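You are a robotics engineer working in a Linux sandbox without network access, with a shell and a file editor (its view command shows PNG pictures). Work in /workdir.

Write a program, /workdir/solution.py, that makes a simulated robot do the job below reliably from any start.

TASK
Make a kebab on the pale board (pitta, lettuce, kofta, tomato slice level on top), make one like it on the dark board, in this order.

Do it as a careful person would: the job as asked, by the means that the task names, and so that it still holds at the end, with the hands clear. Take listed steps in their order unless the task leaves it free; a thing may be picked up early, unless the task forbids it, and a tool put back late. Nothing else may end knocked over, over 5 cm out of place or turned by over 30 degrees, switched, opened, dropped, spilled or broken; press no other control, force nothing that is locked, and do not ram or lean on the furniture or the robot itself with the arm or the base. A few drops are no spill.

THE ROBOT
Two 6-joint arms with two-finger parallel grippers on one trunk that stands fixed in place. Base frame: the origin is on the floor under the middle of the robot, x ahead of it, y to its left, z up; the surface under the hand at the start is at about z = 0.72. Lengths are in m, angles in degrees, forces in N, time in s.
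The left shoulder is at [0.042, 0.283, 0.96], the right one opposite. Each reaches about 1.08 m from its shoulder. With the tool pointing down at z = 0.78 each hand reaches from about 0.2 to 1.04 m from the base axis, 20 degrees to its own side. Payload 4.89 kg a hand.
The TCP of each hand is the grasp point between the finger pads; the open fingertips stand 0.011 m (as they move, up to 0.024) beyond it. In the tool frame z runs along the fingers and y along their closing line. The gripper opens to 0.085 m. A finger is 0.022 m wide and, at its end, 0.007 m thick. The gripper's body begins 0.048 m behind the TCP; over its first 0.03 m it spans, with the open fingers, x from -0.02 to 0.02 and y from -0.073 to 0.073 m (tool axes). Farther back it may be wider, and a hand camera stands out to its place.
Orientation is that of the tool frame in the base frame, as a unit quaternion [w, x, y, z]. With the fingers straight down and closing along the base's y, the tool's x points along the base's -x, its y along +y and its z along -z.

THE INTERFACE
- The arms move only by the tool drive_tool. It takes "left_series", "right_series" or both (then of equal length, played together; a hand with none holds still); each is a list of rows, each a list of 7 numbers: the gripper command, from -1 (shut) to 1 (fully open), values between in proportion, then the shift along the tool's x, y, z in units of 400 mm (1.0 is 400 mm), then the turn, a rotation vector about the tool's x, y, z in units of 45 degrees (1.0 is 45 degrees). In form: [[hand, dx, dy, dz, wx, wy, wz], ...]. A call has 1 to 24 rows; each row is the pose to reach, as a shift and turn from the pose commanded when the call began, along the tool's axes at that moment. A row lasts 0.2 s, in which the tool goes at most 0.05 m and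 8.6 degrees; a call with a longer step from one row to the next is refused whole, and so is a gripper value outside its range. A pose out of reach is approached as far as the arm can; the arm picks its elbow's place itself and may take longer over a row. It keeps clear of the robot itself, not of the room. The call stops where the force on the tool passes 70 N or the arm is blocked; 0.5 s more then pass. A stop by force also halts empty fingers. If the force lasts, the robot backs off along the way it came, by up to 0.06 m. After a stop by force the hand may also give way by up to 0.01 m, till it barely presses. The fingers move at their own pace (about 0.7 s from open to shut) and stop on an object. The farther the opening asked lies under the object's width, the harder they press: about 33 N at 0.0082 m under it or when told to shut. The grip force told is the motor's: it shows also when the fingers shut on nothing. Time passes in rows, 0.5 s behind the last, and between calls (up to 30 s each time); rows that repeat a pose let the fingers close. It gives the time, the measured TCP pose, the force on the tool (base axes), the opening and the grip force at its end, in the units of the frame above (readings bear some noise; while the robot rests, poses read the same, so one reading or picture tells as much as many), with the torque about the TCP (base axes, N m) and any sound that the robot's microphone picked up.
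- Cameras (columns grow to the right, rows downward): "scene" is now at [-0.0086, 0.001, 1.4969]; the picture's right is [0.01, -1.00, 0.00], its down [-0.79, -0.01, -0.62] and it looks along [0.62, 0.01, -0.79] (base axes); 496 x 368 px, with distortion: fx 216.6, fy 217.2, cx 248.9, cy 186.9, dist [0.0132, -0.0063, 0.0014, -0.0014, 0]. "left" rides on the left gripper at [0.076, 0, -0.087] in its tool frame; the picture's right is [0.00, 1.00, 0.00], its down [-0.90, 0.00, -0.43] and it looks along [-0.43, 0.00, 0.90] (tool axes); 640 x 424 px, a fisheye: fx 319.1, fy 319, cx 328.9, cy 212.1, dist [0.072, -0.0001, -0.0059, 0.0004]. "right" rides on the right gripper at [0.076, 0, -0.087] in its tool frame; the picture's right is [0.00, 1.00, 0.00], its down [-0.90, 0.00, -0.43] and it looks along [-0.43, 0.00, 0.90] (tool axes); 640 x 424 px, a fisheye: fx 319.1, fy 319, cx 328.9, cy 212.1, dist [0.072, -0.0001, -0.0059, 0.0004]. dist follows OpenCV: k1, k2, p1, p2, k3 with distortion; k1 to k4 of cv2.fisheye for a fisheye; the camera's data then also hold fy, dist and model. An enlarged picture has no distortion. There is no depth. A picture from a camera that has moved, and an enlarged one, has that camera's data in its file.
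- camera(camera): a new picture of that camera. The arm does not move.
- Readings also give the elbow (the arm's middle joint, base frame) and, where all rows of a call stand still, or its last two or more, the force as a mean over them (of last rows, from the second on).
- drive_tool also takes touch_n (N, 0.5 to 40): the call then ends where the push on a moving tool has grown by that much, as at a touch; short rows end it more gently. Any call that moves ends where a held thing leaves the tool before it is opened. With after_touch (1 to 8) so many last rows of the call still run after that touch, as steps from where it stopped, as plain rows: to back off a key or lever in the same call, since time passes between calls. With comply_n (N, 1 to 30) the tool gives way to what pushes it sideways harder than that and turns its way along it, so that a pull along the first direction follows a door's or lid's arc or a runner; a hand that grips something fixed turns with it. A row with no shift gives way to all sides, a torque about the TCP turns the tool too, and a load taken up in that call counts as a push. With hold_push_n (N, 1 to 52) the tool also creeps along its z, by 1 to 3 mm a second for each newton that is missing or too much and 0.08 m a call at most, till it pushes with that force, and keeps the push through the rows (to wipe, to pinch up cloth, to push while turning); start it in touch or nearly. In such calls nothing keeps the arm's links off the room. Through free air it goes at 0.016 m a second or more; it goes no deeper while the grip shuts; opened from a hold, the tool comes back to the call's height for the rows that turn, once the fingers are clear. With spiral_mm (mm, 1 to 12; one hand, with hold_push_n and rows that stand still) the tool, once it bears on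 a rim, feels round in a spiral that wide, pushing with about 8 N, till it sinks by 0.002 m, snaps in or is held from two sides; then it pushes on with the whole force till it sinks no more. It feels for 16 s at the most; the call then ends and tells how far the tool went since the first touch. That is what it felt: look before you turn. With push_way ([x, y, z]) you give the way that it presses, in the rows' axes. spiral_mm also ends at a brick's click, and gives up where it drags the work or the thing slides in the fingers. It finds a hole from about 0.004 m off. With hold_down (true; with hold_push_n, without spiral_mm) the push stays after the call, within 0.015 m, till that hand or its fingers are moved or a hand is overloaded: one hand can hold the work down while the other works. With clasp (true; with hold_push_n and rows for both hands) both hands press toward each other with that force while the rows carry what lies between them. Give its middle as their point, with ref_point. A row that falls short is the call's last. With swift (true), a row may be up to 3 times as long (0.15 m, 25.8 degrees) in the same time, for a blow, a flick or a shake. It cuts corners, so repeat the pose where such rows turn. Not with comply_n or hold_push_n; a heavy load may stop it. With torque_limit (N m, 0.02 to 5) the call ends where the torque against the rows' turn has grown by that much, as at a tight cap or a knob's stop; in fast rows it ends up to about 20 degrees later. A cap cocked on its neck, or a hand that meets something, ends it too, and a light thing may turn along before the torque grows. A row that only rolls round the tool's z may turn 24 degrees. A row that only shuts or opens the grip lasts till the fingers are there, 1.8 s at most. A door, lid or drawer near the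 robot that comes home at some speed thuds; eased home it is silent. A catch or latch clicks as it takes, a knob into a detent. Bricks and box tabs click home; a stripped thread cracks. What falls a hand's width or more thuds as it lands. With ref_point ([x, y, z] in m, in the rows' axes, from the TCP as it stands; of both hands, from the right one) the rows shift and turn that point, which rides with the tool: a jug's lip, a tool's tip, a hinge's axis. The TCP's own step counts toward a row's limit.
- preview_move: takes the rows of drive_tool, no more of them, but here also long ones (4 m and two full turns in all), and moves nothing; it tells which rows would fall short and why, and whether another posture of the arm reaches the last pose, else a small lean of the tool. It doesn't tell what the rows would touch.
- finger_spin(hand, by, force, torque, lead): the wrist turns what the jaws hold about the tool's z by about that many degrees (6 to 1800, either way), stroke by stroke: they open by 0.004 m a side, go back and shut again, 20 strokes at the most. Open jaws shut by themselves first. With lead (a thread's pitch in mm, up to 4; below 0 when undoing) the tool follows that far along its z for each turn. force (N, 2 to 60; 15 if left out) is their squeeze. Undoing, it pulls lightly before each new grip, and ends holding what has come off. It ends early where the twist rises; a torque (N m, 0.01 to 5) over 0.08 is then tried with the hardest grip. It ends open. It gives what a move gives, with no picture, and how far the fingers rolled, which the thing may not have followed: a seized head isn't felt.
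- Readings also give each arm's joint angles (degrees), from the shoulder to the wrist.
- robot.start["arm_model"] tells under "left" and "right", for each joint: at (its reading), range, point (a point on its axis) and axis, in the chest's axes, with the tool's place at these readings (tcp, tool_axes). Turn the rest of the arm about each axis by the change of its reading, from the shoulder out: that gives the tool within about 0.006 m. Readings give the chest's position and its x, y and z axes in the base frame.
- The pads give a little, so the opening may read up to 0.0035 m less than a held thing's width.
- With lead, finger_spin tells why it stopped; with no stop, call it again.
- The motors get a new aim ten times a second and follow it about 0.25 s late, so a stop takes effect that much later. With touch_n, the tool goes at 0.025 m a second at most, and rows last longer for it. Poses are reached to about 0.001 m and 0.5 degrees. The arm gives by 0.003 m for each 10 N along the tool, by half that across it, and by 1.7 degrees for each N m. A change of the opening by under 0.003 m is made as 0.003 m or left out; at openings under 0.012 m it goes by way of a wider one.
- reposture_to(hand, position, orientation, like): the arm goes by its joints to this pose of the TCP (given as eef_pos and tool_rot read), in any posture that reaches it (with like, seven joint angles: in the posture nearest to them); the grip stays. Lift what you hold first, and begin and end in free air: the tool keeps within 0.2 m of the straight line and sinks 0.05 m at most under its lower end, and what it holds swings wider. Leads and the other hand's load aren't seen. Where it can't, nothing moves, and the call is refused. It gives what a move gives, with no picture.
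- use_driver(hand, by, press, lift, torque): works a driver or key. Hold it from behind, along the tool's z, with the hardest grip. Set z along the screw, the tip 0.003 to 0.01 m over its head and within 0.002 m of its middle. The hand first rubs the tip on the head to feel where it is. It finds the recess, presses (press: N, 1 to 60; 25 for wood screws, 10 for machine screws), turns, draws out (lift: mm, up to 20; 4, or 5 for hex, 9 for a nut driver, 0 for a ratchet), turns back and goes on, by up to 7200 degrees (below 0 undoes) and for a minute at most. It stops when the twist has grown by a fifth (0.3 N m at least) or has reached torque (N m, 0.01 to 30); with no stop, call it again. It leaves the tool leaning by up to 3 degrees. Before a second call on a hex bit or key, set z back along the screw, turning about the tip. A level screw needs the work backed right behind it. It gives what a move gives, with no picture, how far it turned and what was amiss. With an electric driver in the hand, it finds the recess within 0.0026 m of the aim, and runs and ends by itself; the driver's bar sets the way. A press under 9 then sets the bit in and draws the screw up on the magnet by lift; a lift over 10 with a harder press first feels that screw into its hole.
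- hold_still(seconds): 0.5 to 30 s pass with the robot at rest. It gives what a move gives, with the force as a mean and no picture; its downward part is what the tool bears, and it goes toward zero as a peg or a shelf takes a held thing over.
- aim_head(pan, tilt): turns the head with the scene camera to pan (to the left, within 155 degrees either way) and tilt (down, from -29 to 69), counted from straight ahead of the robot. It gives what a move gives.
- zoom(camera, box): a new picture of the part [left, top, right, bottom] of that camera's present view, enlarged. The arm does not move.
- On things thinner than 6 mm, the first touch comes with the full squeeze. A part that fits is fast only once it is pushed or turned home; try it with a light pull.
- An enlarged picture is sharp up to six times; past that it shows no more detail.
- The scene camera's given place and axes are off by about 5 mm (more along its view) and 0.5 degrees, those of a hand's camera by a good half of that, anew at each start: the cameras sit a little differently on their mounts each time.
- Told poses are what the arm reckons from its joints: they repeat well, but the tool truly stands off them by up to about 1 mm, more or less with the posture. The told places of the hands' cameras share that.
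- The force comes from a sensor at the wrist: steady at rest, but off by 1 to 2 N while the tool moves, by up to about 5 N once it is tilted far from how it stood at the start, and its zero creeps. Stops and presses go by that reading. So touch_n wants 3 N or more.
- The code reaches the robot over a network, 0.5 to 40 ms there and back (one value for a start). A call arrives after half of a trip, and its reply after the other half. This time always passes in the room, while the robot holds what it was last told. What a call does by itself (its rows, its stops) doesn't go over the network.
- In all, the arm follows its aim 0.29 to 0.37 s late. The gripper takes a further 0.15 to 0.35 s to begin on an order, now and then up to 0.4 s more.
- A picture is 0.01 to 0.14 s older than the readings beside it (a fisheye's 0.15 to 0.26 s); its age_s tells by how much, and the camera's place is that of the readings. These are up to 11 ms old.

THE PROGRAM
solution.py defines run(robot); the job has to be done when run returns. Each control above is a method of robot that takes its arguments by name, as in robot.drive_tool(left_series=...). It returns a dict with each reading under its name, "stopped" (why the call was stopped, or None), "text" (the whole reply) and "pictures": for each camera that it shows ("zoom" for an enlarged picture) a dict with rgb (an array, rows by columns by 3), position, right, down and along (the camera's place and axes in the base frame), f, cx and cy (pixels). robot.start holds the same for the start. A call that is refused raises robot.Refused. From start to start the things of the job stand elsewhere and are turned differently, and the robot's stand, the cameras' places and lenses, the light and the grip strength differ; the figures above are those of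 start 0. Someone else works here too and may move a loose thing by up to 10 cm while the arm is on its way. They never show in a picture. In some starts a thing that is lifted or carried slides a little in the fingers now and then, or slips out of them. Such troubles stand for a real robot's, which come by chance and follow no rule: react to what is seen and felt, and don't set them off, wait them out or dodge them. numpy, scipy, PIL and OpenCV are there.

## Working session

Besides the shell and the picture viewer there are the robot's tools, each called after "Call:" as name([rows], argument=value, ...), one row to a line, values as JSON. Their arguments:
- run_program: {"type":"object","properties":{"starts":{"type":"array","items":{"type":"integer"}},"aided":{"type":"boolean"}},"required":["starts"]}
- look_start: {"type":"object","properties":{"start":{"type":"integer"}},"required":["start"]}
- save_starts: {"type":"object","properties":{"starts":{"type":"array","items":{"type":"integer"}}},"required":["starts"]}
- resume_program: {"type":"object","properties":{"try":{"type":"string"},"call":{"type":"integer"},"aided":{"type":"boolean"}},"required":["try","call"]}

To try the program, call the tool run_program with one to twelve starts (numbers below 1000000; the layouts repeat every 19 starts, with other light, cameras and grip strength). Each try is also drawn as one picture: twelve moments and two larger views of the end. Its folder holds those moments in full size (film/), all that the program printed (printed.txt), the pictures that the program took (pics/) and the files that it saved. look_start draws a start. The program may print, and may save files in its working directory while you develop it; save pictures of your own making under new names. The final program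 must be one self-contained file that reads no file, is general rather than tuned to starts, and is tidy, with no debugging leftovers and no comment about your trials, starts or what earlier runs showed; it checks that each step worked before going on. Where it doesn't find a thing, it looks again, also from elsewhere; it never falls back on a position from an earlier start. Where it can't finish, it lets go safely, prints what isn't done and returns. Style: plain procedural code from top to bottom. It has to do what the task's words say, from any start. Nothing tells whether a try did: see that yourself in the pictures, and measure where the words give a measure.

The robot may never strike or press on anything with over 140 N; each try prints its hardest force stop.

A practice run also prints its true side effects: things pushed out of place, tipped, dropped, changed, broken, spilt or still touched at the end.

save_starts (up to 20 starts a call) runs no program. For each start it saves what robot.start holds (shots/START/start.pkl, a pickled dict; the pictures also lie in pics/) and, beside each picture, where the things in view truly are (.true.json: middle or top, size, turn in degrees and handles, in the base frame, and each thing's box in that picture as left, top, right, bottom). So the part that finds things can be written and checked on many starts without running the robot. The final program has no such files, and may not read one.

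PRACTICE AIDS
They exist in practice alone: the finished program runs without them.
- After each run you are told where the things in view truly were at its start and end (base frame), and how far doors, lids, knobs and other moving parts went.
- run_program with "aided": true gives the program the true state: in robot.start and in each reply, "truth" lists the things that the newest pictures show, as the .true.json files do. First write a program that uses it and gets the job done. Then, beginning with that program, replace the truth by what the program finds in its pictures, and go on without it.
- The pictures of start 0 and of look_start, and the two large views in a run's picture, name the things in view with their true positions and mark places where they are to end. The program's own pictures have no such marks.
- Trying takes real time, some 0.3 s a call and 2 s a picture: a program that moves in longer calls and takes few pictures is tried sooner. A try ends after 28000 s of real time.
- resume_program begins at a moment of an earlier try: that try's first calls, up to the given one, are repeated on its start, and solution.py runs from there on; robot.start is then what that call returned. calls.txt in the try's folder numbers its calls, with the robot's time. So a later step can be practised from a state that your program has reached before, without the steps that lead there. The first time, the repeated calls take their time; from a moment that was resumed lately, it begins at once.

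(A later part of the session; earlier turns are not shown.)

```bash
cd /workdir/dev; cat p3_move.py
```

```text
# ---------------------------------------------------------------- moving

def adopt_reading(cell, hand):
    """Takes the measured pose of a hand as the one that it is told to hold."""
    position, axes = cell["frame"][hand] = read_frame(cell["reading"], hand)
    opening = cell["pose"][hand][5]
    yaw = np.degrees(np.arctan2(-axes[1, 0], -axes[0, 0]))
    lean = np.degrees(np.arctan2(axes[:2, 2] @ heading(yaw + 90), -axes[2, 2]))
    cell["pose"][hand] = np.array([*(position + finger_reach(opening) * axes[:, 2]), yaw, lean, opening])


def rows_to(cell, hand, poses):
    position, axes = cell["frame"][hand]
    rows = []
    for pose in poses:
        new_position, new_axes = tool_frame(pose)
        rows.append([2 * pose[5] / FULL_OPENING - 1, *(axes.T @ (new_position - position) / 0.4),
                     *(Rotation.from_matrix(axes.T @ new_axes).as_rotvec(degrees=True) / 45)])
    return {hand + "_series": np.array(rows).tolist()}


def drive(cell, hand, waypoints, step=0.045, **options):
    """Moves a hand through poses in straight lines. False if it was stopped or fell short."""
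    poses = [cell["pose"][hand]]
    for goal in waypoints:
        stride = min(step, 0.045 - abs(finger_reach(goal[5]) - finger_reach(poses[-1][5])))
        count = max(1, distance(goal[:3], poses[-1][:3]) / stride, distance(goal[3:5], poses[-1][3:5]) / 7.5)
        line = np.linspace(poses[-1], goal, int(np.ceil(count)) + 1)[1:]
        line[:, 5] = goal[5]
        poses.extend(line)
    for first in range(1, len(poses), 22):
        part = poses[max(first - 1, 1):first + 22]
        reading = cell["reading"] = cell["robot"].drive_tool(**rows_to(cell, hand, part), **options)
        cell["pose"][hand], cell["frame"][hand] = part[-1], tool_frame(part[-1])
        (position, axes), (told_position, told_axes) = read_frame(reading, hand), cell["frame"][hand]
        short, askew = distance(position, told_position), distance(axes, told_axes)
        if reading["stopped"] or short > 0.003 or askew > 0.04:
            adopt_reading(cell, hand)
        if reading["stopped"] or short > 0.015 or askew > 0.15:
            return False
    return True


def raised(pose, by):
    return pose + (0, 0, by, 0, 0, 0)


def opened(pose, opening):
    return np.append(pose[:5], opening)


def travel(cell, hand, goal, clear_z=CARRY_Z):
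    """Moves a hand to a pose, keeping at least at clear_z between the two places."""
    pose = cell["pose"][hand]
    waypoints = []
    if distance(pose[:2], goal[:2]) > 0.02 or distance(pose[3:5], goal[3:5]) > 20:
        waypoints = [raised(end, clear_z - end[2]) for end in (pose, goal) if end[2] < clear_z - 0.005]
    return drive(cell, hand, waypoints + [goal])


def set_opening(cell, hand, opening, **options):
    """Moves the fingers alone. Gives the grip force."""
    row = [2 * float(opening) / FULL_OPENING - 1, 0, 0, 0, 0, 0, 0]
    reading = cell["reading"] = cell["robot"].drive_tool(**{hand + "_series": [row]}, **options)
    position, axes = cell["frame"][hand]
    cell["pose"][hand] = np.array([*(position + finger_reach(opening) * axes[:, 2]), *cell["pose"][hand][3:5], opening])
    if reading["stopped"] or options:
        adopt_reading(cell, hand)
    return reading[hand + "_grip_force"]


def squeeze(cell, hand, openings, free, least, most=np.inf):
    """Closes the fingers to each of these openings in turn, from a free one, until the grip force is in a range."""
    for opening in openings:
        if least <= set_opening(cell, hand, opening) <= most:
            return True
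        set_opening(cell, hand, free)
    return False


def press_on(cell, hand, xy, yaw, opening):
    """Lowers the fingertips from above the table's things until they press lightly on something."""
    over = upright(xy, TABLE_Z + 0.055, yaw, opening)
    return travel(cell, hand, over) and not drive(cell, hand, [raised(over, -0.06)], step=0.003, touch_n=3)


def in_reach(cell, hand, poses):
    """Whether a hand could go through these poses in turn."""
    path = [cell["pose"][hand]]
    for goal in poses:
        path.extend(np.linspace(path[-1], goal, int(abs(goal[3] - path[-1][3]) / 120) + 2)[1:])
    try:
        return "would fall short" not in cell["robot"].preview_move(**rows_to(cell, hand, path[1:]))["text"]
    except cell["robot"].Refused:
        return False


def park(cell, hand):
    """Takes an empty hand up and to its own side, out of the way and out of the view."""
    goal = np.array([*PARKED[hand], 0, 0, FULL_OPENING])
    if distance(cell["pose"][hand][:3], goal[:3]) > 0.05:
        travel(cell, hand, goal)


def other_hand(hand):
    return "left" if hand == "right" else "right"


def holds(cell, hand):
    return cell["reading"][hand + "_grip_force"] > 0.55


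def put_down(cell, hand):
    """Lowers whatever a hand still holds until it touches, and lets go."""
    if holds(cell, hand):
        pose = cell["pose"][hand]
        drive(cell, hand, [raised(pose, TABLE_Z + 0.004 - pose[2])], step=0.005, touch_n=3)
        set_opening(cell, hand, min(pose[5] + 0.025, FULL_OPENING))
        drive(cell, hand, [raised(cell["pose"][hand], 0.05)])


def wrist_yaw(cell, hand, yaw):
    """This yaw or its opposite: the one inside the wrist's range that is nearest to the present one."""
    yaws = wrap(yaw, 180) + np.array([-180, 0, 180])
    return min(yaws[np.abs(yaws) <= 105], key=lambda each: abs(each - cell["pose"][hand][3]))


def viewing_yaw(cell, hand, thing):
    """The yaw at which the fingers close across a filling, and along a pitta or a board."""
    return wrist_yaw(cell, hand, thing["yaw"] + (0 if thing["kind"] in GRIPS else 90))


def choose_hand(cell, thing, target):
    """The hand that best reaches both a thing and where it is to go, with the other one parked."""
    stretch = {hand: max(distance(cell["axis"][hand], each["xy"]) for each in (thing, target)) for hand in PARKED}
    hand = "left" if thing["kind"] == "pitta" else "right"
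    if stretch[hand] > REACH - 0.07:
        hand = min(stretch, key=stretch.get)
    park(cell, other_hand(hand))
    return hand


# ---------------------------------------------------------------- finding things

def look(cell, hand):
    """A classified picture from a hand's camera."""
    reading = cell["reading"]
    picture = dict(cell["robot"].camera(camera=hand)["pictures"][hand])
    picture["position"] = picture["position"] + read_frame(reading, hand)[1] @ cell["mount"][hand]
    return classify(picture, gripper_mask(picture, reading, hand))


def look_from(cell, hand, xy, z, yaw, opening=FULL_OPENING):
    """A classified picture with the fingertips at a place, or as near to it as the arm easily reaches."""
    out = xy - cell["axis"][hand]
    out *= min(1, (REACH - 0.01 - 0.25 * (z - TABLE_Z)) / np.linalg.norm(out))
    travel(cell, hand, upright(cell["axis"][hand] + out, z, yaw, opening))
    return look(cell, hand)


def overview(cell):
    """A classified, enlarged picture of the table from the head, with both hands parked."""
    for hand in PARKED:
        park(cell, hand)
    whole = cell["robot"].camera(camera="scene")["pictures"]["scene"]
    corners = project(whole, [(*(TABLE_MIDDLE + (x, y)), TABLE_Z) for x in (-0.36, 0.36) for y in (-0.6, 0.6)])
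    box = np.clip([corners.min(axis=0), corners.max(axis=0)], 0, whole["rgb"].shape[1::-1]).astype(int)
    return classify(cell["robot"].zoom(camera="scene", box=box.ravel().tolist())["pictures"]["zoom"])


def floor_heights(kind):
    """The heights at which a kind may rest when it is not on a board."""
    return {"pitta": (TRIVET_Z, TABLE_Z), **dict.fromkeys(BOARDS, (TABLE_Z,))}.get(kind, (TRAY_Z,))


def stack_height(cell, kind, xy):
    """The top of the board, or of the layers on it, that a thing here would rest on; None if there is none."""
    tops = [top_of(layer) for stack in cell["stacks"].values() for layer in stack
            if kind in LAYERS and layer["kind"] != kind and covers(layer, xy)]
    return max(tops, default=None)


def settle(cell, view, kind, near, reach, but):
    """The outline of this kind that fits best near a place, at the height of whatever it lies on; or None."""
    expected = stack_height(cell, kind, near)
    heights = floor_heights(kind) + (() if expected is None else (expected,))
    found = [thing for thing in (locate(view, kind, z, near, reach, but) for z in heights) if thing]
    if not found:
        return None
    thing = max(found, key=lambda each: each["fit"] - distance(each["xy"], near) * 0.25 / max(reach, 0.12))
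    z = stack_height(cell, kind, thing["xy"])
    if z is None and thing["z"] not in floor_heights(kind):
        z = floor_heights(kind)[-1]
    return thing if z in (None, thing["z"]) else locate(view, kind, z, thing["xy"], 0.03, but)


def spot(cell, view, kind, near, reach):
    """A thing of this kind in a view that is neither in the stock nor on a stack, or None.

    A pitta that does not lie flat is given with its "rim".
    """
    but = [*cell["stock"].get(kind, ()),
           *(layer for stack in cell["stacks"].values() for layer in stack[1:] if layer["kind"] == kind)]
    thing = settle(cell, view, kind, near, reach, but)
    if kind != "pitta" or thing and thing["fit"] > 0.56:
        return thing
    bread = find_bread(view, TABLE_Z + 0.02, near, reach, but)
    flat = bread and settle(cell, view, kind, bread["xy"], 0.04, but)
    if flat is None or flat["fit"] < 0.45:
        return bread
    scale = (view["position"][2] - flat["z"] - SIZES[kind][3]) / (view["position"][2] - bread["z"])
    return flat if bread["area"] * scale ** 2 > FLAT_PITTA_AREA else bread


def search(cell, kind):
    """Looks all over the table for one of a kind that is not in the stock: from the head, then with each hand."""
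    thing = spot(cell, overview(cell), kind, TABLE_MIDDLE, 0.6)
    for hand, side in (("left", 1), ("right", -1)):
        for x, y in ((0.42, 0.3), (0.72, 0.3), (0.72, 0.0), (0.42, 0.0)):
            if thing is None:
                park(cell, other_hand(hand))
                place = np.array([x, side * y])
                thing = spot(cell, look_from(cell, hand, place, TABLE_Z + 0.25, 0), kind, place, 0.3)
    return thing


def survey(cell):
    """Notes roughly where the ingredients and the boards are."""
    view = overview(cell)
    for kind in LAYERS:
        cell["stock"][kind] = []
        for _ in BOARDS:
            thing = locate(view, kind, floor_heights(kind)[0], TABLE_MIDDLE, 0.6, cell["stock"][kind])
            if thing:
                cell["stock"][kind].append(thing)
    for kind in BOARDS:
        board = locate(view, kind, TABLE_Z, TABLE_MIDDLE, 0.6) or search(cell, kind)
        cell["stacks"][kind] = [board] if board else []


def inspect(cell, hand, thing):
    """Looks at a thing from above. Gives it as it really lies, with the view; None if it is nowhere near."""
    kind = thing["kind"]
    near, far = 0.10 if kind in GRIPS else 0.14, 0.24
    height = near
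    for _ in range(5):
        yaw = viewing_yaw(cell, hand, thing)
        view = look_from(cell, hand, thing["xy"] + 0.03 * heading(yaw), thing["z"] + height, yaw)
        seen = spot(cell, view, kind, thing["xy"], 0.12 if height == near else 0.2)
        if seen and height == near and distance(seen["xy"], thing["xy"]) < 0.035:
            return dict(seen, view=view)
        if not seen and height == far:
            break
        thing, height = (seen, near) if seen else (thing, far)
    return None


def follow_stack(cell, view, stack):
    """Finds the top of a stack again, and notes it if the stack has been moved.

    False if the top is not seen, or has gone elsewhere without its board.
    """
    top = stack[-1]
    but = [layer for other in cell["stacks"].values() for layer in other
           if other is not stack and layer["kind"] == top["kind"]]
    seen = locate(view, top["kind"], top["z"], top["xy"], 0.15, but)
    if seen is None:
        return False
    shift, turn = distance(seen["xy"], top["xy"]), wrap(seen["yaw"] - top["yaw"], 180)
    moved = [carried(layer, top, dict(seen, yaw=top["yaw"] + turn)) for layer in stack]
    if len(stack) > 1 and shift > 0.025 and fit_of(view, stack[0]) > fit_of(view, moved[0]):
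        return False
    if len(stack) == 1 or shift > 0.008 or abs(turn) > 8:
        stack[:] = moved
    return True


def doubt_top(cell, stack):
    """Counts the top layer of a stack as stock again, so that it is looked at, and laid anew if need be."""
    top = stack.pop()
    cell["stock"][top["kind"]].insert(0, top)
```

```bash
cd /workdir/dev; cat p4_task.py
```

```text
# ---------------------------------------------------------------- the pitta

def drape_path(board, grip, lean, end):
    """Poses that lay a hanging pitta along a board, far end first, with the hand toward one end of the board."""
    azimuth = board["yaw"] + end + grip["slant"]
    far = board["xy"] + (grip["radius"] - 0.009) * heading(azimuth)
    length = 2 * grip["radius"] - 0.004 - grip["depth"]
    arc = [(0, HANG_Z - top_of(board), 0.1)]
    arc += [(*(length * heading(angle) + (0, 0.006)), 1 - angle / 100) for angle in range(90, -1, -15)]
    return [np.array([*(far - back * heading(azimuth)), top_of(board) + up, wrap(azimuth + grip["turn"]),
                      share * lean, grip["opening"]]) for back, up, share in arc]


def kebab_behind(cell, xy, azimuth):
    """Whether the gripper's body, leaning back from a place, would stand over a kebab."""
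    body = xy - np.outer(np.linspace(0.06, 0.17, 12), heading(azimuth))
    return any(covers(layer, body, 0.03).any() for stack in cell["stacks"].values() for layer in stack[2:])


def plan_drape(cell, hand, board, grip, first=()):
    """The lean and the board's end from which the hand, after the poses "first", can lay the pitta; or None."""
    for lean in np.sign(grip["lean"]) * np.array([40, 26, 14]) if grip["lean"] else [0]:
        for end in sorted((0, 180), key=lambda each: abs(drape_path(board, grip, lean, each)[0][3])):
            path, azimuth = drape_path(board, grip, lean, end), board["yaw"] + end + grip["slant"]
            if abs(path[0][3]) > 150 or abs(lean) > 30 and kebab_behind(cell, path[-1][:2], azimuth):
                continue
            if in_reach(cell, hand, [*first, path[1], path[-1], path[-1] - (*(0.04 * heading(azimuth)), 0, 0, 0, 0)]):
                return lean, end
    return None


def find_overhang(cell, hand, pitta, board):
    """A grip on a part of the pitta's rim that stands free over the table, near one of its ends; or None."""
    for axis in sorted((pitta["yaw"], pitta["yaw"] + 180), key=lambda each: heading(each)[1]):
        yaw = viewing_yaw(cell, hand, pitta)
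        view = look_from(cell, hand, pitta["xy"] - 0.115 * heading(axis) + 0.03 * heading(yaw), CARRY_Z, yaw)
        seen = locate(view, "pitta", pitta["z"], pitta["xy"], 0.03)
        if seen is None or distance(seen["xy"], pitta["xy"]) > 0.02:
            return None
        for slant, (lean, room) in product((0, -8, 8, -16, 16, -24, 24, -32, 32), SCOOPS):
            azimuth = axis + slant
            radius, z = measure_rim((pitta["view"], view), pitta["xy"], azimuth)
            rim = pitta["xy"] - radius * heading(azimuth)
            if not TABLE_Z + 0.011 < z < TRIVET_Z + 0.012 or abs(radius - radius_of("pitta", slant)) > 0.009:
                continue
            if not rim_is_free(view, rim, azimuth, z, room) or kebab_behind(cell, rim, azimuth):
                continue
            side = np.sign(wrap(azimuth))
            grip = {"rim": rim, "z": z, "azimuth": azimuth, "slant": slant, "radius": radius, "depth": SCOOP_DEPTH,
                    "turn": -90 * side, "lean": side * lean, "opening": 0.003}
            outside = scoop_path(grip)[0]
            if plan_drape(cell, hand, board, grip, [raised(outside, CARRY_Z - outside[2]), outside]):
                return grip
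    return None


def scoop_path(grip):
    """Poses that slide the lower finger under the free rim and bring it up as the fingers close."""
    azimuth, lean = grip["azimuth"], grip["lean"]
    outside, under, inside = (grip["rim"] + (grip["depth"] - back) * heading(azimuth) for back in (0.028, 0.003, 0))
    low = max(grip["z"] - 0.016, TABLE_Z + 0.009)
    return [leaning(outside, low, azimuth, lean, 0.046), leaning(under, low, azimuth, lean, 0.046),
            leaning(under, low + 0.009, azimuth, lean, 0.028),
            opened(leaning(inside, TRIVET_Z + 0.004, azimuth, lean, 0), 0.014)]


def scoop_pitta(cell, hand, grip):
    """Takes the free rim by its two faces. Backs out if nothing, or something thicker than a pitta, is gripped."""
    outside, under, *closing = scoop_path(grip)
    if not travel(cell, hand, raised(outside, 0.04)):
        return False
    if drive(cell, hand, [outside, under], step=0.005, touch_n=4):
        for pose in closing:
            drive(cell, hand, [pose])
        gripped = (squeeze(cell, hand, PINCHES, 0.014, PITTA_FORCE, STICKING_FORCE)
                   or squeeze(cell, hand, [0.0022], 0.014, PITTA_FORCE))
        if gripped and cell["reading"][hand + "_width"] < 0.0065:
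            return True
        set_opening(cell, hand, 0.02)
    drive(cell, hand, [raised(outside, 0.007), raised(outside, 0.05)], step=0.02)
    return False


def choose_gather(cell, hand, pitta, board, failed):
    """A grip across an end of a flat pitta, or away from the fold of a folded one, unlike those that have failed."""
    if "rim" in pitta:
        sides = np.roll(pitta["rim"], -1, axis=0) - pitta["rim"]
        fold = np.linalg.norm(sides, axis=1).argmax()
        turns = (0, -35, 35, -70, 70, 180)
        away = np.degrees(np.arctan2(*sides[fold][::-1])) + 90
        away += 180 * (heading(away) @ (pitta["xy"] - pitta["rim"][fold]) < 0)
        ends = [(pitta["rim"][np.argmax(pitta["rim"] @ heading(away + turn))], away + turn + 180, abs(turn) / 150)
                for turn in turns]
    else:
        ends = [(pitta["xy"] - SIZES["pitta"][0] * heading(axis), axis, 0)
                for axis in (pitta["yaw"], pitta["yaw"] + 180)]
    ends.sort(key=lambda end: end[2] + sum(np.exp(-distance(end[0], other) / 0.03) for other in failed))
    for rim, azimuth, _ in ends:
        grip = {"rim": rim, "azimuth": azimuth, "slant": 0, "radius": SIZES["pitta"][0], "depth": GATHER_DEPTH,
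                "turn": wrist_yaw(cell, hand, azimuth) - azimuth, "lean": 0, "opening": 0.008}
        if plan_drape(cell, hand, board, grip, [upright(rim, CARRY_Z, azimuth + grip["turn"], 0.08)]):
            return grip
    return None


def gather_pitta(cell, hand, grip):
    """Gathers an end of the pitta up between the fingers and holds it lightly."""
    xy = grip["rim"] + grip["depth"] * heading(grip["azimuth"])
    if not press_on(cell, hand, xy, grip["azimuth"] + grip["turn"], 0.08):
        return False
    low = raised(cell["pose"][hand], 0.001)
    drive(cell, hand, [opened(low, opening) for opening in np.linspace(0.074, 0.02, 10)], touch_n=12)
    return squeeze(cell, hand, (0.008, 0.006, 0.004), 0.02, PITTA_FORCE)


def holds_pitta(cell, hand):
    """Whether a pitta hangs from an upright hand: by the grip force or, as the dough yields, by sight."""
    return holds(cell, hand) or bread_on_fingers(look(cell, hand), cell["pose"][hand])


def lift_pitta(cell, hand, azimuth):
    """Peels the gripped pitta up until it hangs."""
    start = cell["pose"][hand]
    forward = np.array([*heading(azimuth), 0, 0, 0, 0])
    arc = [raised(start + 0.135 * (1 - cos) * forward, 0.15 * sin) * (1, 1, 1, 1, cos, 1)
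           for cos, sin in heading(np.arange(15, 76, 15)).T]
    hanging = upright(start[:2] + 0.09 * forward[:2], HANG_Z, start[3], start[5])
    return drive(cell, hand, arc + [hanging], step=0.03) and holds_pitta(cell, hand)


def drape_pitta(cell, hand, grip, stack):
    """Carries the hanging pitta to its board and lays it there. Gives the azimuth along which it lies, or None."""
    grip = dict(grip, opening=cell["pose"][hand][5])
    plan = plan_drape(cell, hand, stack[0], grip)
    if plan is None:
        return None
    yaw = drape_path(stack[0], grip, *plan)[0][3]
    for _ in range(3):
        above = upright(stack[0]["xy"], HANG_Z, yaw, grip["opening"])
        if not drive(cell, hand, [above], step=0.035) or not holds_pitta(cell, hand):
            return None
        if follow_stack(cell, look(cell, hand), stack) and distance(stack[0]["xy"], above[:2]) < 0.04:
            break
    lean, end = plan_drape(cell, hand, stack[0], grip) or plan
    path = drape_path(stack[0], grip, lean, end)
    if drive(cell, hand, path[:1], step=0.03) and drive(cell, hand, path[1:], step=0.02):
        return stack[0]["yaw"] + end + grip["slant"]
    return None


def hold_down(cell, hand, low, azimuth):
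    """Presses lightly on a laid pitta as near to the other, leaning hand as there is room. Gives the gap, or 0."""
    for turn, room in ((180, 0.125), (90, 0.15), (-90, 0.15)):
        gap, yaw = room - 0.0017 * abs(low[4]), wrap(azimuth + turn)
        xy = low[:2] + gap * heading(azimuth)
        beside = upright(xy + 0.04 * heading(azimuth), CARRY_Z, yaw, 0.02)
        if abs(yaw) < 120 and in_reach(cell, hand, [beside, upright(xy, low[2], yaw, 0.02)]):
            if travel(cell, hand, beside) and press_on(cell, hand, xy, yaw, 0.02):
                set_opening(cell, hand, 0.02, hold_push_n=4, hold_down=True)
                return gap
    return 0


def leave_pitta(cell, hand, grip, azimuth):
    """Opens the fingers and draws them out of the laid pitta, while the other hand holds it down.

    The soft dough may cling to a pad, so the fingers shut and open again a few times on the way.
    """
    low, gap = cell["pose"][hand], 0
    if grip["lean"]:
        gap = hold_down(cell, other_hand(hand), low, azimuth)
        drive(cell, hand, [leaning(low[:2], low[2], azimuth, low[4], 0.022)])
    else:
        drive(cell, hand, [opened(low, opening) for opening in np.linspace(0.02, 0.08, 5)])
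    low = cell["pose"][hand]
    for pull in max(0.9 * gap, 0.05) + np.linspace(0, min(2 * gap, 0.1), 5):
        drive(cell, hand, [low - (*(pull * tool_frame(low)[1][:, 2]), 0, 0, 0)], step=0.01)
        set_opening(cell, hand, 0)
        set_opening(cell, hand, low[5])
    park(cell, other_hand(hand))
    drive(cell, hand, [cell["pose"][hand] * (1, 1, 1, 1, 0, 1)])


def lay_pitta(cell, hand, grip, stack):
    """Lifts the gripped pitta, lays it on its board and lets go; again, if it has stayed on the fingers."""
    azimuth = grip["azimuth"]
    for again in range(4):
        if not lift_pitta(cell, hand, azimuth):
            return False
        if again and not bread_on_fingers(look(cell, hand), cell["pose"][hand]):
            set_opening(cell, hand, 0.03)
            return True
        azimuth = drape_pitta(cell, hand, grip, stack)
        if azimuth is None:
            return False
        leave_pitta(cell, hand, grip, azimuth)
        pitta = spot(cell, look(cell, hand), "pitta", stack[0]["xy"], 0.06)
        if pitta and "rim" not in pitta and distance(pitta["xy"], stack[0]["xy"]) < 0.03:
            return True
        set_opening(cell, hand, 0)
    return False


def slide_pitta(cell, hand, pitta, board):
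    """Presses lightly on a pitta that lies flat on its board and slides it to the middle."""
    way = board["xy"] - pitta["xy"]
    lead = way / max(np.linalg.norm(way), 0.01)
    if press_on(cell, hand, pitta["xy"] + 0.02 * lead, viewing_yaw(cell, hand, pitta), 0.06):
        shift = (*(way + 0.005 * lead), -0.0005, wrap(board["yaw"] - pitta["yaw"], 180), 0, 0)
        drive(cell, hand, [cell["pose"][hand] + shift], step=0.005, touch_n=8)
    drive(cell, hand, [raised(cell["pose"][hand], 0.04)])


def move_pitta(cell, hand, pitta, stack, failed):
    """Tries to bring a pitta onto the middle of a board. Gives where it should be now."""
    board = stack[0]
    laid = dict(pitta, xy=board["xy"], yaw=board["yaw"], z=top_of(board))
    if "rim" not in pitta and covers(board, pitta["xy"], -0.01):
        slide_pitta(cell, hand, pitta, board)
        return laid
    grip = find_overhang(cell, hand, pitta, board) if pitta["z"] == TRIVET_Z else None
    if grip is None and (pitta["z"] != TRIVET_Z or len(failed) > 1) or len(failed) > 4:
        grip = choose_gather(cell, hand, pitta, board, failed)
    failed.append(grip["rim"] if grip else pitta["xy"])
    if grip is None or not (scoop_pitta if grip["lean"] else gather_pitta)(cell, hand, grip):
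        return pitta
    if lay_pitta(cell, hand, grip, stack):
        return dict(laid, xy=stack[0]["xy"], yaw=stack[0]["yaw"])
    put_down(cell, hand)
    return dict(pitta, xy=cell["pose"][hand][:2])


# ---------------------------------------------------------------- the fillings

def choose_grip(thing, failed):
    """The grip with the most room for the fingers, and unlike those that have failed."""
    taken = clutter(thing["view"], thing)
    footprint = np.stack(np.meshgrid(np.linspace(-0.011, 0.011, 12), np.linspace(-0.001, 0.0085, 11))).reshape(2, -1)
    grips = []
    for along, turn, width, drawback in GRIPS[thing["kind"]]:
        frame = {"xy": point_on(thing, along, 0), "yaw": thing["yaw"] + turn}
        for left, right in product(np.minimum(width + np.array([0.008, 0.012, 0.016]), FULL_OPENING) / 2, repeat=2):
            pads = np.array([point_on(frame, 0, left), point_on(frame, 0, -right)])
            cost = drawback + 15 * abs(left - right) - 10 * (left + right - width)
            for side, gap in ((1, left), (-1, right)):
                cost += taken(point_on(frame, footprint[0, :, None], side * (gap + footprint[1, :, None])))
            cost += sum(np.exp(-distance(pads, other) / 0.008) for other in failed)
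            grips.append({"cost": cost, "along": along, "turn": turn, "width": width, "pads": pads,
                          "across": (left - right) / 2, "opening": left + right})
    return min(grips, key=lambda grip: grip["cost"])


def grip_pose(cell, hand, thing, grip, height):
    yaw = thing["yaw"] + grip["turn"]
    xy = point_on(thing, grip["along"], 0) + grip["across"] * heading(yaw + 90)
    return upright(xy, thing["z"] + height, wrist_yaw(cell, hand, yaw), grip["opening"])


def make_room(cell, hand, thing):
    """Moves a filling a little, after a finger has come down on something beside it.

    From the tray's low rim that finger pushes it inward; from anything higher the hand drags it away.
    """
    low = raised(cell["pose"][hand], 0.001)
    if low[2] < thing["z"] + 0.012:
        drive(cell, hand, [low, low + (*(0.014 * inward(thing, low[3])), 0, 0, 0, 0)], step=0.004, touch_n=6)
    elif drive(cell, hand, [raised(low, 0.025)]) and press_on(cell, hand, thing["xy"], low[3], 0.015):
        drive(cell, hand, [cell["pose"][hand] + (*(0.038 * free_way(thing)), 0, 0, 0, 0)], step=0.004, touch_n=6)
    drive(cell, hand, [raised(cell["pose"][hand], 0.025)])


def pick_filling(cell, hand, thing, grip, leeway):
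    """Grips a filling lightly from above. Gives it as it lies between the fingers, or None.

    The fingers feel their way down, and may be stopped higher than the filling's underside by the leeway.
    """
    give, deeper, height = SQUEEZES[thing["kind"]]
    travel(cell, hand, grip_pose(cell, hand, thing, grip, 0.04))
    seen = spot(cell, look(cell, hand), thing["kind"], thing["xy"], 0.03)
    if seen is None or distance(seen["xy"], thing["xy"]) > 0.012:
        return None
    seen["yaw"] = thing["yaw"] + wrap(seen["yaw"] - thing["yaw"], 180)
    over = grip_pose(cell, hand, seen, grip, 0.022)
    if not travel(cell, hand, over):
        return None
    touched = not drive(cell, hand, [raised(over, -0.03)], step=0.003, touch_n=3)
    floor = cell["pose"][hand][2] if touched else seen["z"]
    if floor > seen["z"] + height + leeway:
        make_room(cell, hand, thing)
        return None
    underside, first = min(floor, seen["z"] + 0.002), grip["width"] - give
    tips = max(floor + 0.001, underside + height) + finger_reach(first - deeper) - finger_reach(grip["opening"])
    drive(cell, hand, [raised(over, tips - over[2])])
    if squeeze(cell, hand, first - deeper * np.arange(5), grip["opening"], FILLING_FORCE):
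        return dict(seen, xy=seen["xy"] + over[:2] - point_on(seen, grip["along"], 0), z=underside)
    return None


def approach_stack(cell, hand, thing, stack):
    """Carries a filling to the side of a stack and finds the stack again. Gives the view, or None."""
    start = cell["pose"][hand]
    for side, z in ((1, CARRY_Z), (1, CARRY_Z + 0.06), (-1, CARRY_Z + 0.12), (1, CARRY_Z + 0.03), (-1, CARRY_Z)):
        top = stack[-1]
        yaw = wrist_yaw(cell, hand, top["yaw"])
        aside = heading(yaw + 90) * (0.08 if thing["kind"] == "tomato" else 0.125)
        aside *= side if aside @ (start[:2] - top["xy"]) > 0 else -side
        view = look_from(cell, hand, top["xy"] + aside + 0.03 * heading(yaw), z, yaw, start[5])
        if not holds(cell, hand):
            return None
        if follow_stack(cell, view, stack) and distance(stack[-1]["xy"], top["xy"]) < 0.03:
            return view
    doubt_top(cell, stack)
    return None


def lay_filling(cell, hand, thing, grip, stack):
    """Carries the gripped filling to a stack, sets it on the middle of the top layer and lets go."""
    start = cell["pose"][hand]
    view = approach_stack(cell, hand, thing, stack)
    if view is None:
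        return False
    beside, below = cell["pose"][hand], stack[-1]
    held = carried(thing, place_of(start), place_of(beside))
    held = slid(view, held) or held
    turn = wrap(below["yaw"] - (beside[3] if held["kind"] == "tomato" else held["yaw"]), 180)
    goal = carried(place_of(beside), held, {"xy": below["xy"], "z": top_of(below) + 0.001, "yaw": held["yaw"] + turn})
    down = upright(goal["xy"], goal["z"], goal["yaw"], start[5])
    if not travel(cell, hand, raised(down, 0.022)) or not holds(cell, hand):
        return False
    drive(cell, hand, [down], step=0.004, touch_n=3)
    set_opening(cell, hand, min(grip["width"] + 0.011, FULL_OPENING))
    drive(cell, hand, [raised(cell["pose"][hand], 0.03)], step=0.015)
    return True


def slid(view, held):
    """A held filling as it now lies, if it is clearly seen to have slid in the fingers; else None."""
    seen = locate(view, held["kind"], held["z"], held["xy"], 0.03)
    if seen is None or seen["fit"] < 0.45:
        return None
    turned = held["kind"] != "tomato" and abs(wrap(seen["yaw"] - held["yaw"], 180)) > 6
    return seen if turned or distance(seen["xy"], held["xy"]) > 0.007 else None


def move_filling(cell, hand, thing, stack, failed):
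    """Tries to bring a filling onto a stack. Gives where it should be now."""
    grip = choose_grip(thing, failed)
    gripped = pick_filling(cell, hand, thing, grip, 0.004 + 0.001 * len(failed))
    if gripped is None:
        failed.append(grip["pads"])
        return thing
    vacant = cell["vacant"].setdefault(thing["kind"], cell["pose"][hand])
    if lay_filling(cell, hand, gripped, grip, stack):
        return dict(thing, xy=stack[-1]["xy"], yaw=stack[-1]["yaw"], z=top_of(stack[-1]))
    if holds(cell, hand):
        travel(cell, hand, opened(raised(vacant, 0.02), cell["pose"][hand][5]))
        put_down(cell, hand)
    return dict(thing, xy=cell["pose"][hand][:2], yaw=cell["pose"][hand][3])


# ---------------------------------------------------------------- the job

def lies_right(thing, below, slack):
    """Whether a layer lies flat on the middle of the one below, and along it."""
    centred = np.all(np.abs(offset_from(below, thing["xy"])) <= slack * np.array(TOLERANCE[thing["kind"]]))
    aligned = thing["kind"] == "tomato" or abs(wrap(thing["yaw"] - below["yaw"], 180)) < 20 * slack
    return centred and aligned and "rim" not in thing


def add_layer(cell, stack):
    """Puts the next ingredient on a stack, until it is seen to lie right there. False if that cannot be done.

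    If the layer below is in doubt, the ingredient goes back into the stock.
    """
    kind = next_layer(stack)
    stock = cell["stock"][kind]
    thing, failed = stock.pop(0) if stock else None, []
    for attempt in range(ATTEMPTS + 1):
        thing = thing or search(cell, kind) or (stock.pop(0) if stock else None)
        if thing is None:
            return False
        hand = choose_hand(cell, thing, stack[-1])
        thing = inspect(cell, hand, thing)
        if thing and lies_right(thing, stack[-1], max(1, 0.8 + attempt / ATTEMPTS)):
            stack.append(thing)
            return True
        if thing and attempt < ATTEMPTS:
            thing = (move_pitta if kind == "pitta" else move_filling)(cell, hand, thing, stack, failed)
        if next_layer(stack) != kind:
            stock.insert(0, thing)
            return True
    return False


def build_up(cell, stack):
    """Adds layers to a stack until it is a kebab. False if that cannot be done."""
    for _ in range(3 * len(LAYERS)):
        if next_layer(stack) is None or not add_layer(cell, stack):
            break
    return next_layer(stack) is None


def make_kebabs(cell):
    """Makes the kebabs in turn, then looks at the top of each once more. Gives what is not done, or None."""
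    survey(cell)
    for board, stack in cell["stacks"].items():
        if not stack:
            return f"the {board} was not found"
        if not build_up(cell, stack):
            return f"the kebab on the {board} lacks its {next_layer(stack)} and all that comes after it"
    for board, stack in cell["stacks"].items():
        doubt_top(cell, stack)
        if not build_up(cell, stack):
            return f"the {next_layer(stack)} on the {board} has not stayed in its place"
    return None


def run(robot):
    start = robot.start
    cell = {"robot": robot, "reading": start, "axis": {}, "pose": {}, "frame": {}, "mount": {},
            "stock": {}, "stacks": {}, "vacant": {}}
    for hand in PARKED:
        cell["axis"][hand] = np.add(start["chest position"], start["arm_model"][hand]["point"][0])[:2]
        cell["pose"][hand] = upright((0, 0), 0, 0, FULL_OPENING)
        adopt_reading(cell, hand)
        cell["mount"][hand] = mount_error(start, hand)
    try:
        undone = make_kebabs(cell)
    except robot.Refused as refusal:
        undone = f"the kebabs are unfinished, as the robot refused a call ({refusal})"
    for hand in PARKED:
        put_down(cell, hand)
        park(cell, hand)
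    print("Both kebabs are made." if undone is None else f"Not done: {undone}.")
```

```bash
cd /workdir/dev; cat p2_see.py; cat hooks.py; cat build.sh; cat sm.py
```

```text
# ---------------------------------------------------------------- seeing

def project(picture, points):
    """The pixels (column, row) at which points of the base frame appear."""
    rays = np.asarray(points) - picture["position"]
    x, y, z = rays @ picture["right"], rays @ picture["down"], rays @ picture["along"]
    dist = picture.get("dist")
    if picture.get("model") == "fisheye":
        radius = np.hypot(x, y) + 1e-9
        angle = np.arctan2(radius, z)
        scale = angle * np.polyval([*dist[::-1], 1], angle ** 2) / radius
    else:
        scale = 1 / np.maximum(z, 1e-3)
        if dist is not None:
            scale = scale * np.polyval([dist[1], dist[0], 1], (x * x + y * y) * scale ** 2)
    return np.stack([picture["cx"] + picture["f"] * x * scale,
                     picture["cy"] + picture.get("fy", picture["f"]) * y * scale], axis=-1)


def level_grid(middle, half, pitch, z):
    """Points of a level square; rows run along y, columns along x."""
    steps = np.arange(-round(half / pitch), round(half / pitch) + 1) * pitch
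    x, y = np.meshgrid(middle[0] + steps, middle[1] + steps)
    return np.stack([x, y, np.full_like(x, z)], axis=-1)


def sample(picture, image, points):
    """The values of an image, laid over the picture, at a 2-D array of points; 0 outside."""
    pixels = project(picture, points).astype(np.float32)
    return cv2.remap(image, pixels[..., 0], pixels[..., 1], cv2.INTER_LINEAR)


def table_colour(picture):
    """The colour in which a camera sees the blue table."""
    rgb = sample(picture, picture["rgb"], level_grid(TABLE_MIDDLE, 0.4, 0.01, TABLE_Z)).reshape(-1, 3).astype(float)
    blue = rgb[(rgb[:, 2] > 1.15 * rgb[:, 0]) & (rgb[:, 2] > rgb[:, 1])]
    if len(blue) == 0:
        return np.array(TABLE_RGB)
    return np.median(blue[blue[:, 2] > 0.6 * np.percentile(blue[:, 2], 95)], axis=0)


def mount_error(reading, hand):
    """How far a hand's camera sits off its told place (tool axes), from the fingers' light flanks."""
    picture = reading["pictures"][hand]
    position, axes = read_frame(reading, hand)
    grey = cv2.GaussianBlur(picture["rgb"].mean(axis=2), (0, 0), 1.0)
    inner, outer, root = reading[hand + "_width"] / 2 + 0.002, reading[hand + "_width"] / 2 + 0.007, -0.0265
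    marks = []
    for side in (-1, 1):
        for light in (-1, 1):
            inset = 0.0007 * light
            marks += [(0.011, side * y, z, light) for y in (inner + inset, outer - inset)
                      for z in np.linspace(-0.024, 0, 9)]
            marks += [(0.011, side * y, root + inset, light) for y in np.linspace(inner + 0.001, outer - 0.001, 6)]
    marks = np.array(marks)
    best = np.zeros(3)
    for span, count in ((0.011, 27), (0.001, 11)):
        steps = np.linspace(-span, span, count)
        shifts = best + np.stack(np.meshgrid(steps, steps, steps), axis=-1).reshape(-1, 3)
        pixels = project(picture, position + (marks[:, :3] - shifts[:, None]) @ axes.T)
        contrast = map_coordinates(grey, [pixels[..., 1], pixels[..., 0]], order=1) @ marks[:, 3]
        best = shifts[contrast.argmax()]
    return best


def gripper_mask(picture, reading, hand):
    """1 where a hand's camera sees past its own gripper, else 0."""
    position, axes = read_frame(reading, hand)
    half = reading[hand + "_width"] / 2
    tip = finger_reach(2 * half)
    mask = np.ones(picture["rgb"].shape[:2], np.uint8)
    for side in (-1, 1):
        sections = [(0.011, half, half + 0.008, tip), (0.011, half, half + 0.012, tip - 0.036),
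                    (0.016, half - 0.004, half + 0.021, tip - 0.046), (0.020, 0.005, half + 0.03, -0.058)]
        for pair in zip(sections, sections[1:]):
            corners = [(x, side * y, z) for depth, near, far, z in pair for x in (-depth, depth) for y in (near, far)]
            pixels = project(picture, position + np.array(corners) @ axes.T)
            cv2.fillConvexPoly(mask, cv2.convexHull(pixels.round().astype(np.int32)), 0)
    return cv2.erode(mask, np.ones((5, 5), np.uint8))


def colour_features(rgb, table_rgb):
    red, green, blue = np.moveaxis(np.log(np.clip(rgb, 1, 255) / table_rgb).astype(np.float32), -1, 0)
    return red - green, blue - green, green


def classify(picture, mask=1):
    """Adds to a picture an image for each colour: +1 where it is, -1 where it is not, 0 where hidden."""
    table_rgb = table_colour(picture)
    features = colour_features(cv2.GaussianBlur(picture["rgb"].astype(np.float32), (0, 0), 1.0), table_rgb)
    weights = {}
    for name, (red, blue, level), spreads in COLOURS:
        means = colour_features(table_rgb * np.exp([level + red, level, level + blue]), table_rgb)
        misfit = sum(((value - mean) / spread) ** 2 for value, mean, spread in zip(features, means, spreads))
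        weights[name] = weights.get(name, 0) + (1 + misfit / 6) ** -5
    total = sum(weights.values()) + 1e-4
    weights["kofta"] += 0.5 * weights["dark board"] + 0.3 * weights["pale board"]  # its shade and its shine
    bleached = cv2.GaussianBlur(weights["pitta"] / total, (0, 0), 10) * (picture["rgb"][..., 0] > 247)
    weights["pitta"] += np.clip(5 * bleached, 0.3, 1) * weights["china"]
    return dict(picture, evidence={name: ((2 * weight / total - 1) * mask).astype(np.float32)
                                   for name, weight in weights.items()})


@lru_cache(maxsize=None)
def template(kind, pitch):
    """Weights that add up to +1/2 on a band inside a kind's outline and to -1/2 on one outside."""
    half = int((np.linalg.norm(outline(kind), axis=1).max() + 0.012) / pitch)
    fine = np.zeros((8 * half + 4, 8 * half + 4), np.uint8)
    cv2.fillPoly(fine, [np.round((outline(kind) * 4 / pitch + 4 * half + 1.5) * 16).astype(np.int32)], 1, shift=4)
    depth = (cv2.distanceTransform(fine, cv2.DIST_L2, 5) - cv2.distanceTransform(1 - fine, cv2.DIST_L2, 5)) * pitch / 4
    inside, outside = (depth > 0) & (depth < 0.014), (depth < 0) & (depth > -0.008)
    weights = (inside / inside.sum() - outside / outside.sum()).astype(np.float32)
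    return 8 * cv2.resize(weights, None, fx=0.25, fy=0.25, interpolation=cv2.INTER_AREA)


def match(view, kind, z, middle, reach, pitch, yaws, but):
    """For each place within reach of a middle: the place, how well the kind fits there and at which yaw."""
    weights = template(kind, pitch)
    half = weights.shape[0] // 2
    grid = level_grid(middle, (round(reach / pitch) + half) * pitch, pitch, z + SIZES[kind][3])
    evidence = sample(view, view["evidence"][kind], grid)
    for other in but:
        evidence[covers(other, grid[..., :2], 0.006)] = -1
    fits = np.array([cv2.matchTemplate(
        evidence, cv2.warpAffine(weights, cv2.getRotationMatrix2D((half, half), -float(yaw), 1), weights.shape),
        cv2.TM_CCORR) for yaw in yaws])
    return grid[half:-half, half:-half, :2].reshape(-1, 2), fits.max(axis=0).ravel(), yaws[fits.argmax(axis=0).ravel()]


def fit_of(view, thing):
    """How well a view shows a thing at about its noted place."""
    yaws = thing["yaw"] + np.arange(-6.0, 7.0, 3)
    return match(view, thing["kind"], thing["z"], thing["xy"], 0.009, 0.003, yaws, ())[1].max()


def locate(view, kind, z, near, reach, but=()):
    """The thing of this kind near a place, other than the things "but"; None if none is seen."""
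    yaws = np.arange(0, {"tomato": 1, "lettuce": 360}.get(kind, 180), 6.0)
    places, fits, yaws = match(view, kind, z, near, reach, 0.003, yaws, but)
    best = np.argmax(fits - 0.25 * np.linalg.norm(places - near, axis=1) / max(reach, 0.12))
    places, fits, yaws = match(view, kind, z, places[best], 0.006, 0.001, yaws[best] + np.arange(-6.0, 7.0), but)
    best = fits.argmax()
    if fits[best] < LEAST_FIT:
        return None
    return {"kind": kind, "xy": places[best], "yaw": yaws[best], "z": z, "fit": float(fits[best])}


def find_bread(view, z, near, reach, but=()):
    """The patch of pitta nearest to a place, whatever its shape, with the corners of its rim; or None.

    Its browned spots tell it from china.
    """
    grid = level_grid(near, reach + 0.1, 0.002, z)
    evidence = cv2.GaussianBlur(sample(view, view["evidence"]["pitta"], grid), (0, 0), 1.0)
    browned = sample(view, view["evidence"]["pale board"], grid) > -0.6
    for other in but:
        evidence[covers(other, grid[..., :2], 0.012)] = -1
    bread = cv2.morphologyEx((evidence > 0.05).astype(np.uint8), cv2.MORPH_CLOSE, np.ones((3, 3), np.uint8))
    bread = cv2.morphologyEx(bread, cv2.MORPH_OPEN, cv2.getStructuringElement(cv2.MORPH_ELLIPSE, (7, 7)))
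    patches = []
    for contour in cv2.findContours(bread, cv2.RETR_EXTERNAL, cv2.CHAIN_APPROX_NONE)[0]:
        hull = cv2.convexHull(contour)
        inside = cv2.fillConvexPoly(np.zeros_like(bread), hull, 1) > 0
        points, area = grid[inside][:, :2], inside.sum() * 0.002 ** 2
        if not 0.0045 < area < 0.025 or distance(points.mean(axis=0), near) > reach:
            continue
        if evidence[inside].mean() > 0.25 and browned[binary_erosion(inside, iterations=2)].mean() > 0.026:
            x, y = np.linalg.eigh(np.cov(points.T))[1][:, 1]
            corners = cv2.approxPolyDP(hull, 1.5, True)[:, 0]
            patches.append({"kind": "pitta", "xy": points.mean(axis=0), "yaw": np.degrees(np.arctan2(y, x)), "z": z,
                            "rim": grid[corners[:, 1], corners[:, 0], :2], "area": area})
    return min(patches, key=lambda patch: distance(patch["xy"], near), default=None)


def clutter(view, thing):
    """A function that tells which share of some points near a thing is not on bare table or bare china."""
    grid = level_grid(thing["xy"], 0.135, 0.001, thing["z"] + 0.004)
    table, china = (sample(view, view["evidence"][name], grid) > 0 for name in ("table", "china"))
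    taken = ~(table | (china & ~binary_dilation(table, iterations=6)))
    return lambda xy: map_coordinates(taken.astype(float), ((xy - grid[0, 0, :2]) / 0.001).T[::-1], order=1).mean()


def free_way(thing):
    """The level unit vector along which a short shift leaves the most room around a thing."""
    taken, rim = clutter(thing["view"], thing), outline(thing["kind"])
    rings = np.concatenate([rim + rim * gap / np.linalg.norm(rim, axis=1, keepdims=True) for gap in (0.005, 0.012)])
    around = point_on(thing, rings[:, :1], rings[:, 1:])
    return min(heading(np.arange(0, 360, 30)).T,
               key=lambda way: taken((around + 0.025 * way)[~covers(thing, around + 0.025 * way, 0.003)]))


def inward(thing, yaw):
    """The level unit vector, across a yaw, toward the side of a thing on which less of the table shows."""
    view, side = thing["view"], heading(yaw + 90)
    beside = [level_grid(thing["xy"] + 0.07 * sign * side, 0.014, 0.002, thing["z"]) for sign in (1, -1)]
    ahead, behind = (sample(view, view["evidence"]["table"], points).mean() for points in beside)
    return side if ahead < behind else -side


def rim_is_free(view, rim, azimuth, z, room):
    """Whether a point is on a pitta's own rim, with only bare table to be seen where a hand comes in toward it."""
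    def strip(name, near, far, half=0.013):
        out, across = np.meshgrid(np.linspace(near, far, 25), np.linspace(-half, half, 13))
        xy = rim - out[..., None] * heading(azimuth) + across[..., None] * heading(azimuth + 90)
        return sample(view, view["evidence"][name], np.dstack([xy, np.full_like(out, z)]))

    way, beside = strip("table", 0.006, room), strip("table", 0.003, 0.02, 0.02)
    bare = np.sum(way < 0) < 0.04 * np.sum(way > 0) and np.sum(beside < 0) < 0.16 * np.sum(beside > 0)
    return bare and np.mean(strip("trivet", -0.008, 0.004) > 0) < 0.12


def bread_on_fingers(view, pose):
    """Whether a pitta shows, if only edge on, right under the fingertips of an upright hand."""
    across, down = np.meshgrid(np.linspace(-0.012, 0.012, 49), np.linspace(0.006, 0.035, 30))
    xy = pose[:2] + across[..., None] * heading(pose[3] + 90)
    bread = sample(view, view["evidence"]["pitta"], np.dstack([xy, pose[2] - down]))
    return np.mean(bread.max(axis=1) > 0) > 0.3


def measure_rim(views, middle, azimuth):
    """The distance from a pitta's middle back along an azimuth to its rim, and the rim's height.

    The rim's height is the one at which two views agree on that distance.
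    """
    heights = np.arange(TABLE_Z - 0.01, TABLE_Z + 0.05, 0.001)
    out, z = np.meshgrid(np.arange(0.03, 0.125, 0.0005), heights)
    radii = []
    for view in views:
        table = 0
        for across in np.linspace(-0.008, 0.008, 5):
            xy = middle - out[..., None] * heading(azimuth) + across * heading(azimuth + 90)
            table = table + sample(view, view["evidence"]["table"], np.dstack([xy, z]))
        radii.append(out[0, np.cumsum(table, axis=1).argmin(axis=1)])
    best = np.abs(radii[0] - radii[1]).argmin()
    return radii[0][best], heights[best]




# ================= development hooks =================
import time as _time, pickle as _pickle
_D = {"truth": [], "n": 0, "t": 0}
_K = {'warm pitta': 'pitta', 'cos lettuce leaf': 'lettuce', 'lamb kofta': 'kofta', 'tomato slice': 'tomato'}
np.set_printoptions(precision=4, suppress=True, linewidth=200)
_print = print
_LOG = open("log.txt", "w", buffering=1)
def print(*a, **k):
    _print(*a, file=_LOG)
    if a and str(a[0]).startswith(("Both", "Not done")): _print(*a)
def _note(r):
    T = r.get("truth")
    if isinstance(T, dict): T = T.get("things")
    if not T: return
    _D["now"] = T
    old = _D["truth"]
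    for t in T:
        same = [o for o in old if o["name"] == t["name"]]
        o = min(same, key=lambda o: distance(o["centre"], t["centre"])) if same else None
        if o is None or distance(o["centre"], t["centre"]) > 0.004:
            print(f"      TRUTH t={r.get('t')} {t['name']} {t['centre']} yaw {t.get('yaw')} tilt {t.get('tilt')} top {t.get('top_z')}" + (f" corners {t['corners']}" if 'corners' in t and o else ""))
            old.append(t)
class _Robot:
    def __init__(s, robot): s._r = robot; s.start = robot.start; s.Refused = robot.Refused
    def __getattr__(s, name):
        def call(**kw):
            r = getattr(s._r, name)(**kw); _D["n"] += 1; _D["t"] = r.get("t", _D["t"])
            if name == "drive_tool":
                h = "left" if "left_series" in kw else "right"
                print(f"  #{_D['n']} t={r['t']} {h[0]} rows {len(kw[h+'_series'])} p {r[h+'_eef_pos']} F {r[h+'_force']} w {r[h+'_width']} gf {r[h+'_grip_force']}", {k: v for k, v in kw.items() if 'series' not in k} or "", "STOP " + r["stopped"][:110] if r["stopped"] else "", "SOUND " + str(r.get("sound")) if r.get("sound") else "")
            elif name == "preview_move":
                _D["n"] += 0
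                if "would fall short" in r["text"]: print(f"  #{_D['n']} preview", r["text"][:160].replace("\n", " "))
            else:
                print(f"  #{_D['n']} t={r.get('t')} {name} {kw}")
            _note(r)
            return r
        return call
def _wrap(name, show=None):
    f = globals()[name]
    def g(*a, **k):
        r = f(*a, **k)
        print(f" {name}:", show(a, r) if show else r)
        return r
    globals()[name] = g
def _thing(a, r):
    if r and "rim" in r: return f"HEAP {r['xy']} area {r['area']:.4f}"
    if r is None: return "None"
    s = f"{r['kind']} {r['xy']} yaw {r['yaw']:.0f} z {r['z']:.4f} fit {r['fit']:.2f}"
    T = [t for t in _D.get("now", []) if _K.get(t["name"], t["name"]) == r["kind"]]
    if T:
        t = min(T, key=lambda t: distance(t["centre"][:2], r["xy"]))
        s += f" | err {((r['xy'] - t['centre'][:2]) * 1000).round(1)} true z {t['centre'][2]} yaw {t.get('yaw')}"
    return s
_wrap("choose_grip", lambda a, r: {k: np.round(v, 3).tolist() for k, v in r.items() if k != "pads"})
_classify = classify
def classify(picture, mask=1):
    _D["k"] = _D.get("k", 0) + 1
    _pickle.dump({"picture": {k: v for k, v in picture.items() if k != "rgb"}, "png": cv2.imencode(".png", picture["rgb"])[1], "mask": None if np.isscalar(mask) else np.packbits(mask), "truth": _D.get("now"), "n": _D["n"]}, open(f"view{_D['n']:03d}.pkl", "wb"))
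    return _classify(picture, mask)
for _n in ("spot", "inspect", "search", "pick_filling", "slid"): _wrap(_n, _thing)
for _n in ("measure_rim", "find_overhang", "plan_drape", "choose_hand", "lies_right", "add_layer", "mount_error", "scoop_pitta", "gather_pitta", "hold_down", "leave_pitta", "bread_on_fingers", "slide_pitta"): _wrap(_n)
_wrap("follow_stack", lambda a, r: f"{r} " + _thing(a, a[2][-1]))
_wrap("survey", lambda a, r: "\n   ".join([""] + [_thing(a, t) for v in [*a[0]["stock"].values(), *a[0]["stacks"].values()] for t in v]))
_run = run
def run(robot):
    _note(robot.start); t0 = _time.time()
    _run(_Robot(robot)); print("real", t0, _time.time() - t0, "robot", _D["t"])
_wrap("choose_gather", lambda a, r: r and f"{r['rim']} az {r['azimuth']:.0f}")
_wrap("squeeze"); _wrap("lift_pitta"); _wrap("approach_stack", lambda a, r: r is not None)
_wrap("free_way")
#!/bin/bash
cd /workdir/dev
cat p1_head.py p2_see.py p3_move.py p4_task.py "$@" > /workdir/solution.py
python -m py_compile /workdir/solution.py && wc -l /workdir/solution.py
import re,glob,sys,os
for d in sorted(glob.glob('/workdir/runs/'+sys.argv[1]),key=lambda d:(d.split('_start')[0],int(d.split('start')[-1]))):
    L=open(d+'/log.txt').read().split('\n'); out=[]; cur=''; gf=w=None; n=0; prev=''
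    for l in L:
        m=re.match(r'\s+#(\d+) t=([\d.]+) ([lr]) rows.* w ([\d.]+) gf ([\d.]+)',l)
        if m:
            n=m[1]; w,gf=m[4],m[5]
            if 'held thing left' in l: cur+=f' LOST#{n}'
            elif 'STOP' in l and 'force on the tool changed' not in l: cur+=f' STOP#{n}'
            if 'SOUND' in l: cur+=f' SOUND#{n}'
        elif l.startswith(' squeeze:'): cur+=f" {gf}N" if 'True' in l else f' nogrip#{n}'
        elif l.startswith((' scoop_pitta: False',' gather_pitta: False',' pick_filling: None')): cur+=f' miss#{n}'
        elif l.startswith(' gather_pitta: True'): cur+='(gather)'
        elif l.startswith(' inspect: HEAP'): cur+=f' heap#{n}'
        elif l.startswith(' inspect: None'): cur+=f' gone#{n}'
        elif l.startswith(' search:'): cur+=' search'+('0' if l.endswith('search: None') else '')
        elif l.startswith(' find_overhang: None'): cur+=' noover'
        elif l.startswith(' follow_stack: False'): cur+=f' nostack#{n}'
        elif l.startswith(' slid:') and 'None' not in l: cur+=' slid'
        elif l.startswith(' bread_on_fingers'): cur+=f' CLING#{n}' if 'True' in l else f' unsure#{n}'
        elif l.startswith(' hold_down: False'): cur+=' nopin'
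        elif l.startswith(' strand_seen: True'): cur+=f' strand#{n}'
        elif l.startswith('=== '): cur+=' <'+l[12:]+'>'
        elif l.startswith(' free_way'): cur+=' drag'
        elif l.startswith(' slide_pitta'): cur+=' slide'
        elif l.startswith(' lift_pitta: False'): cur+=f' liftfail#{n}'
        elif l.startswith(' approach_stack: False'): cur+=f' carryfail#{n}'
        elif l.startswith(' add_layer'): out.append(cur.strip()); cur=''
        elif l.startswith(('Not done','Traceback')): cur+=' '+l[:60]
        elif l.startswith('real'): cur+=' t='+l.split()[-1]
    print(d[14:],' | '.join(out+[cur.strip()]))
```

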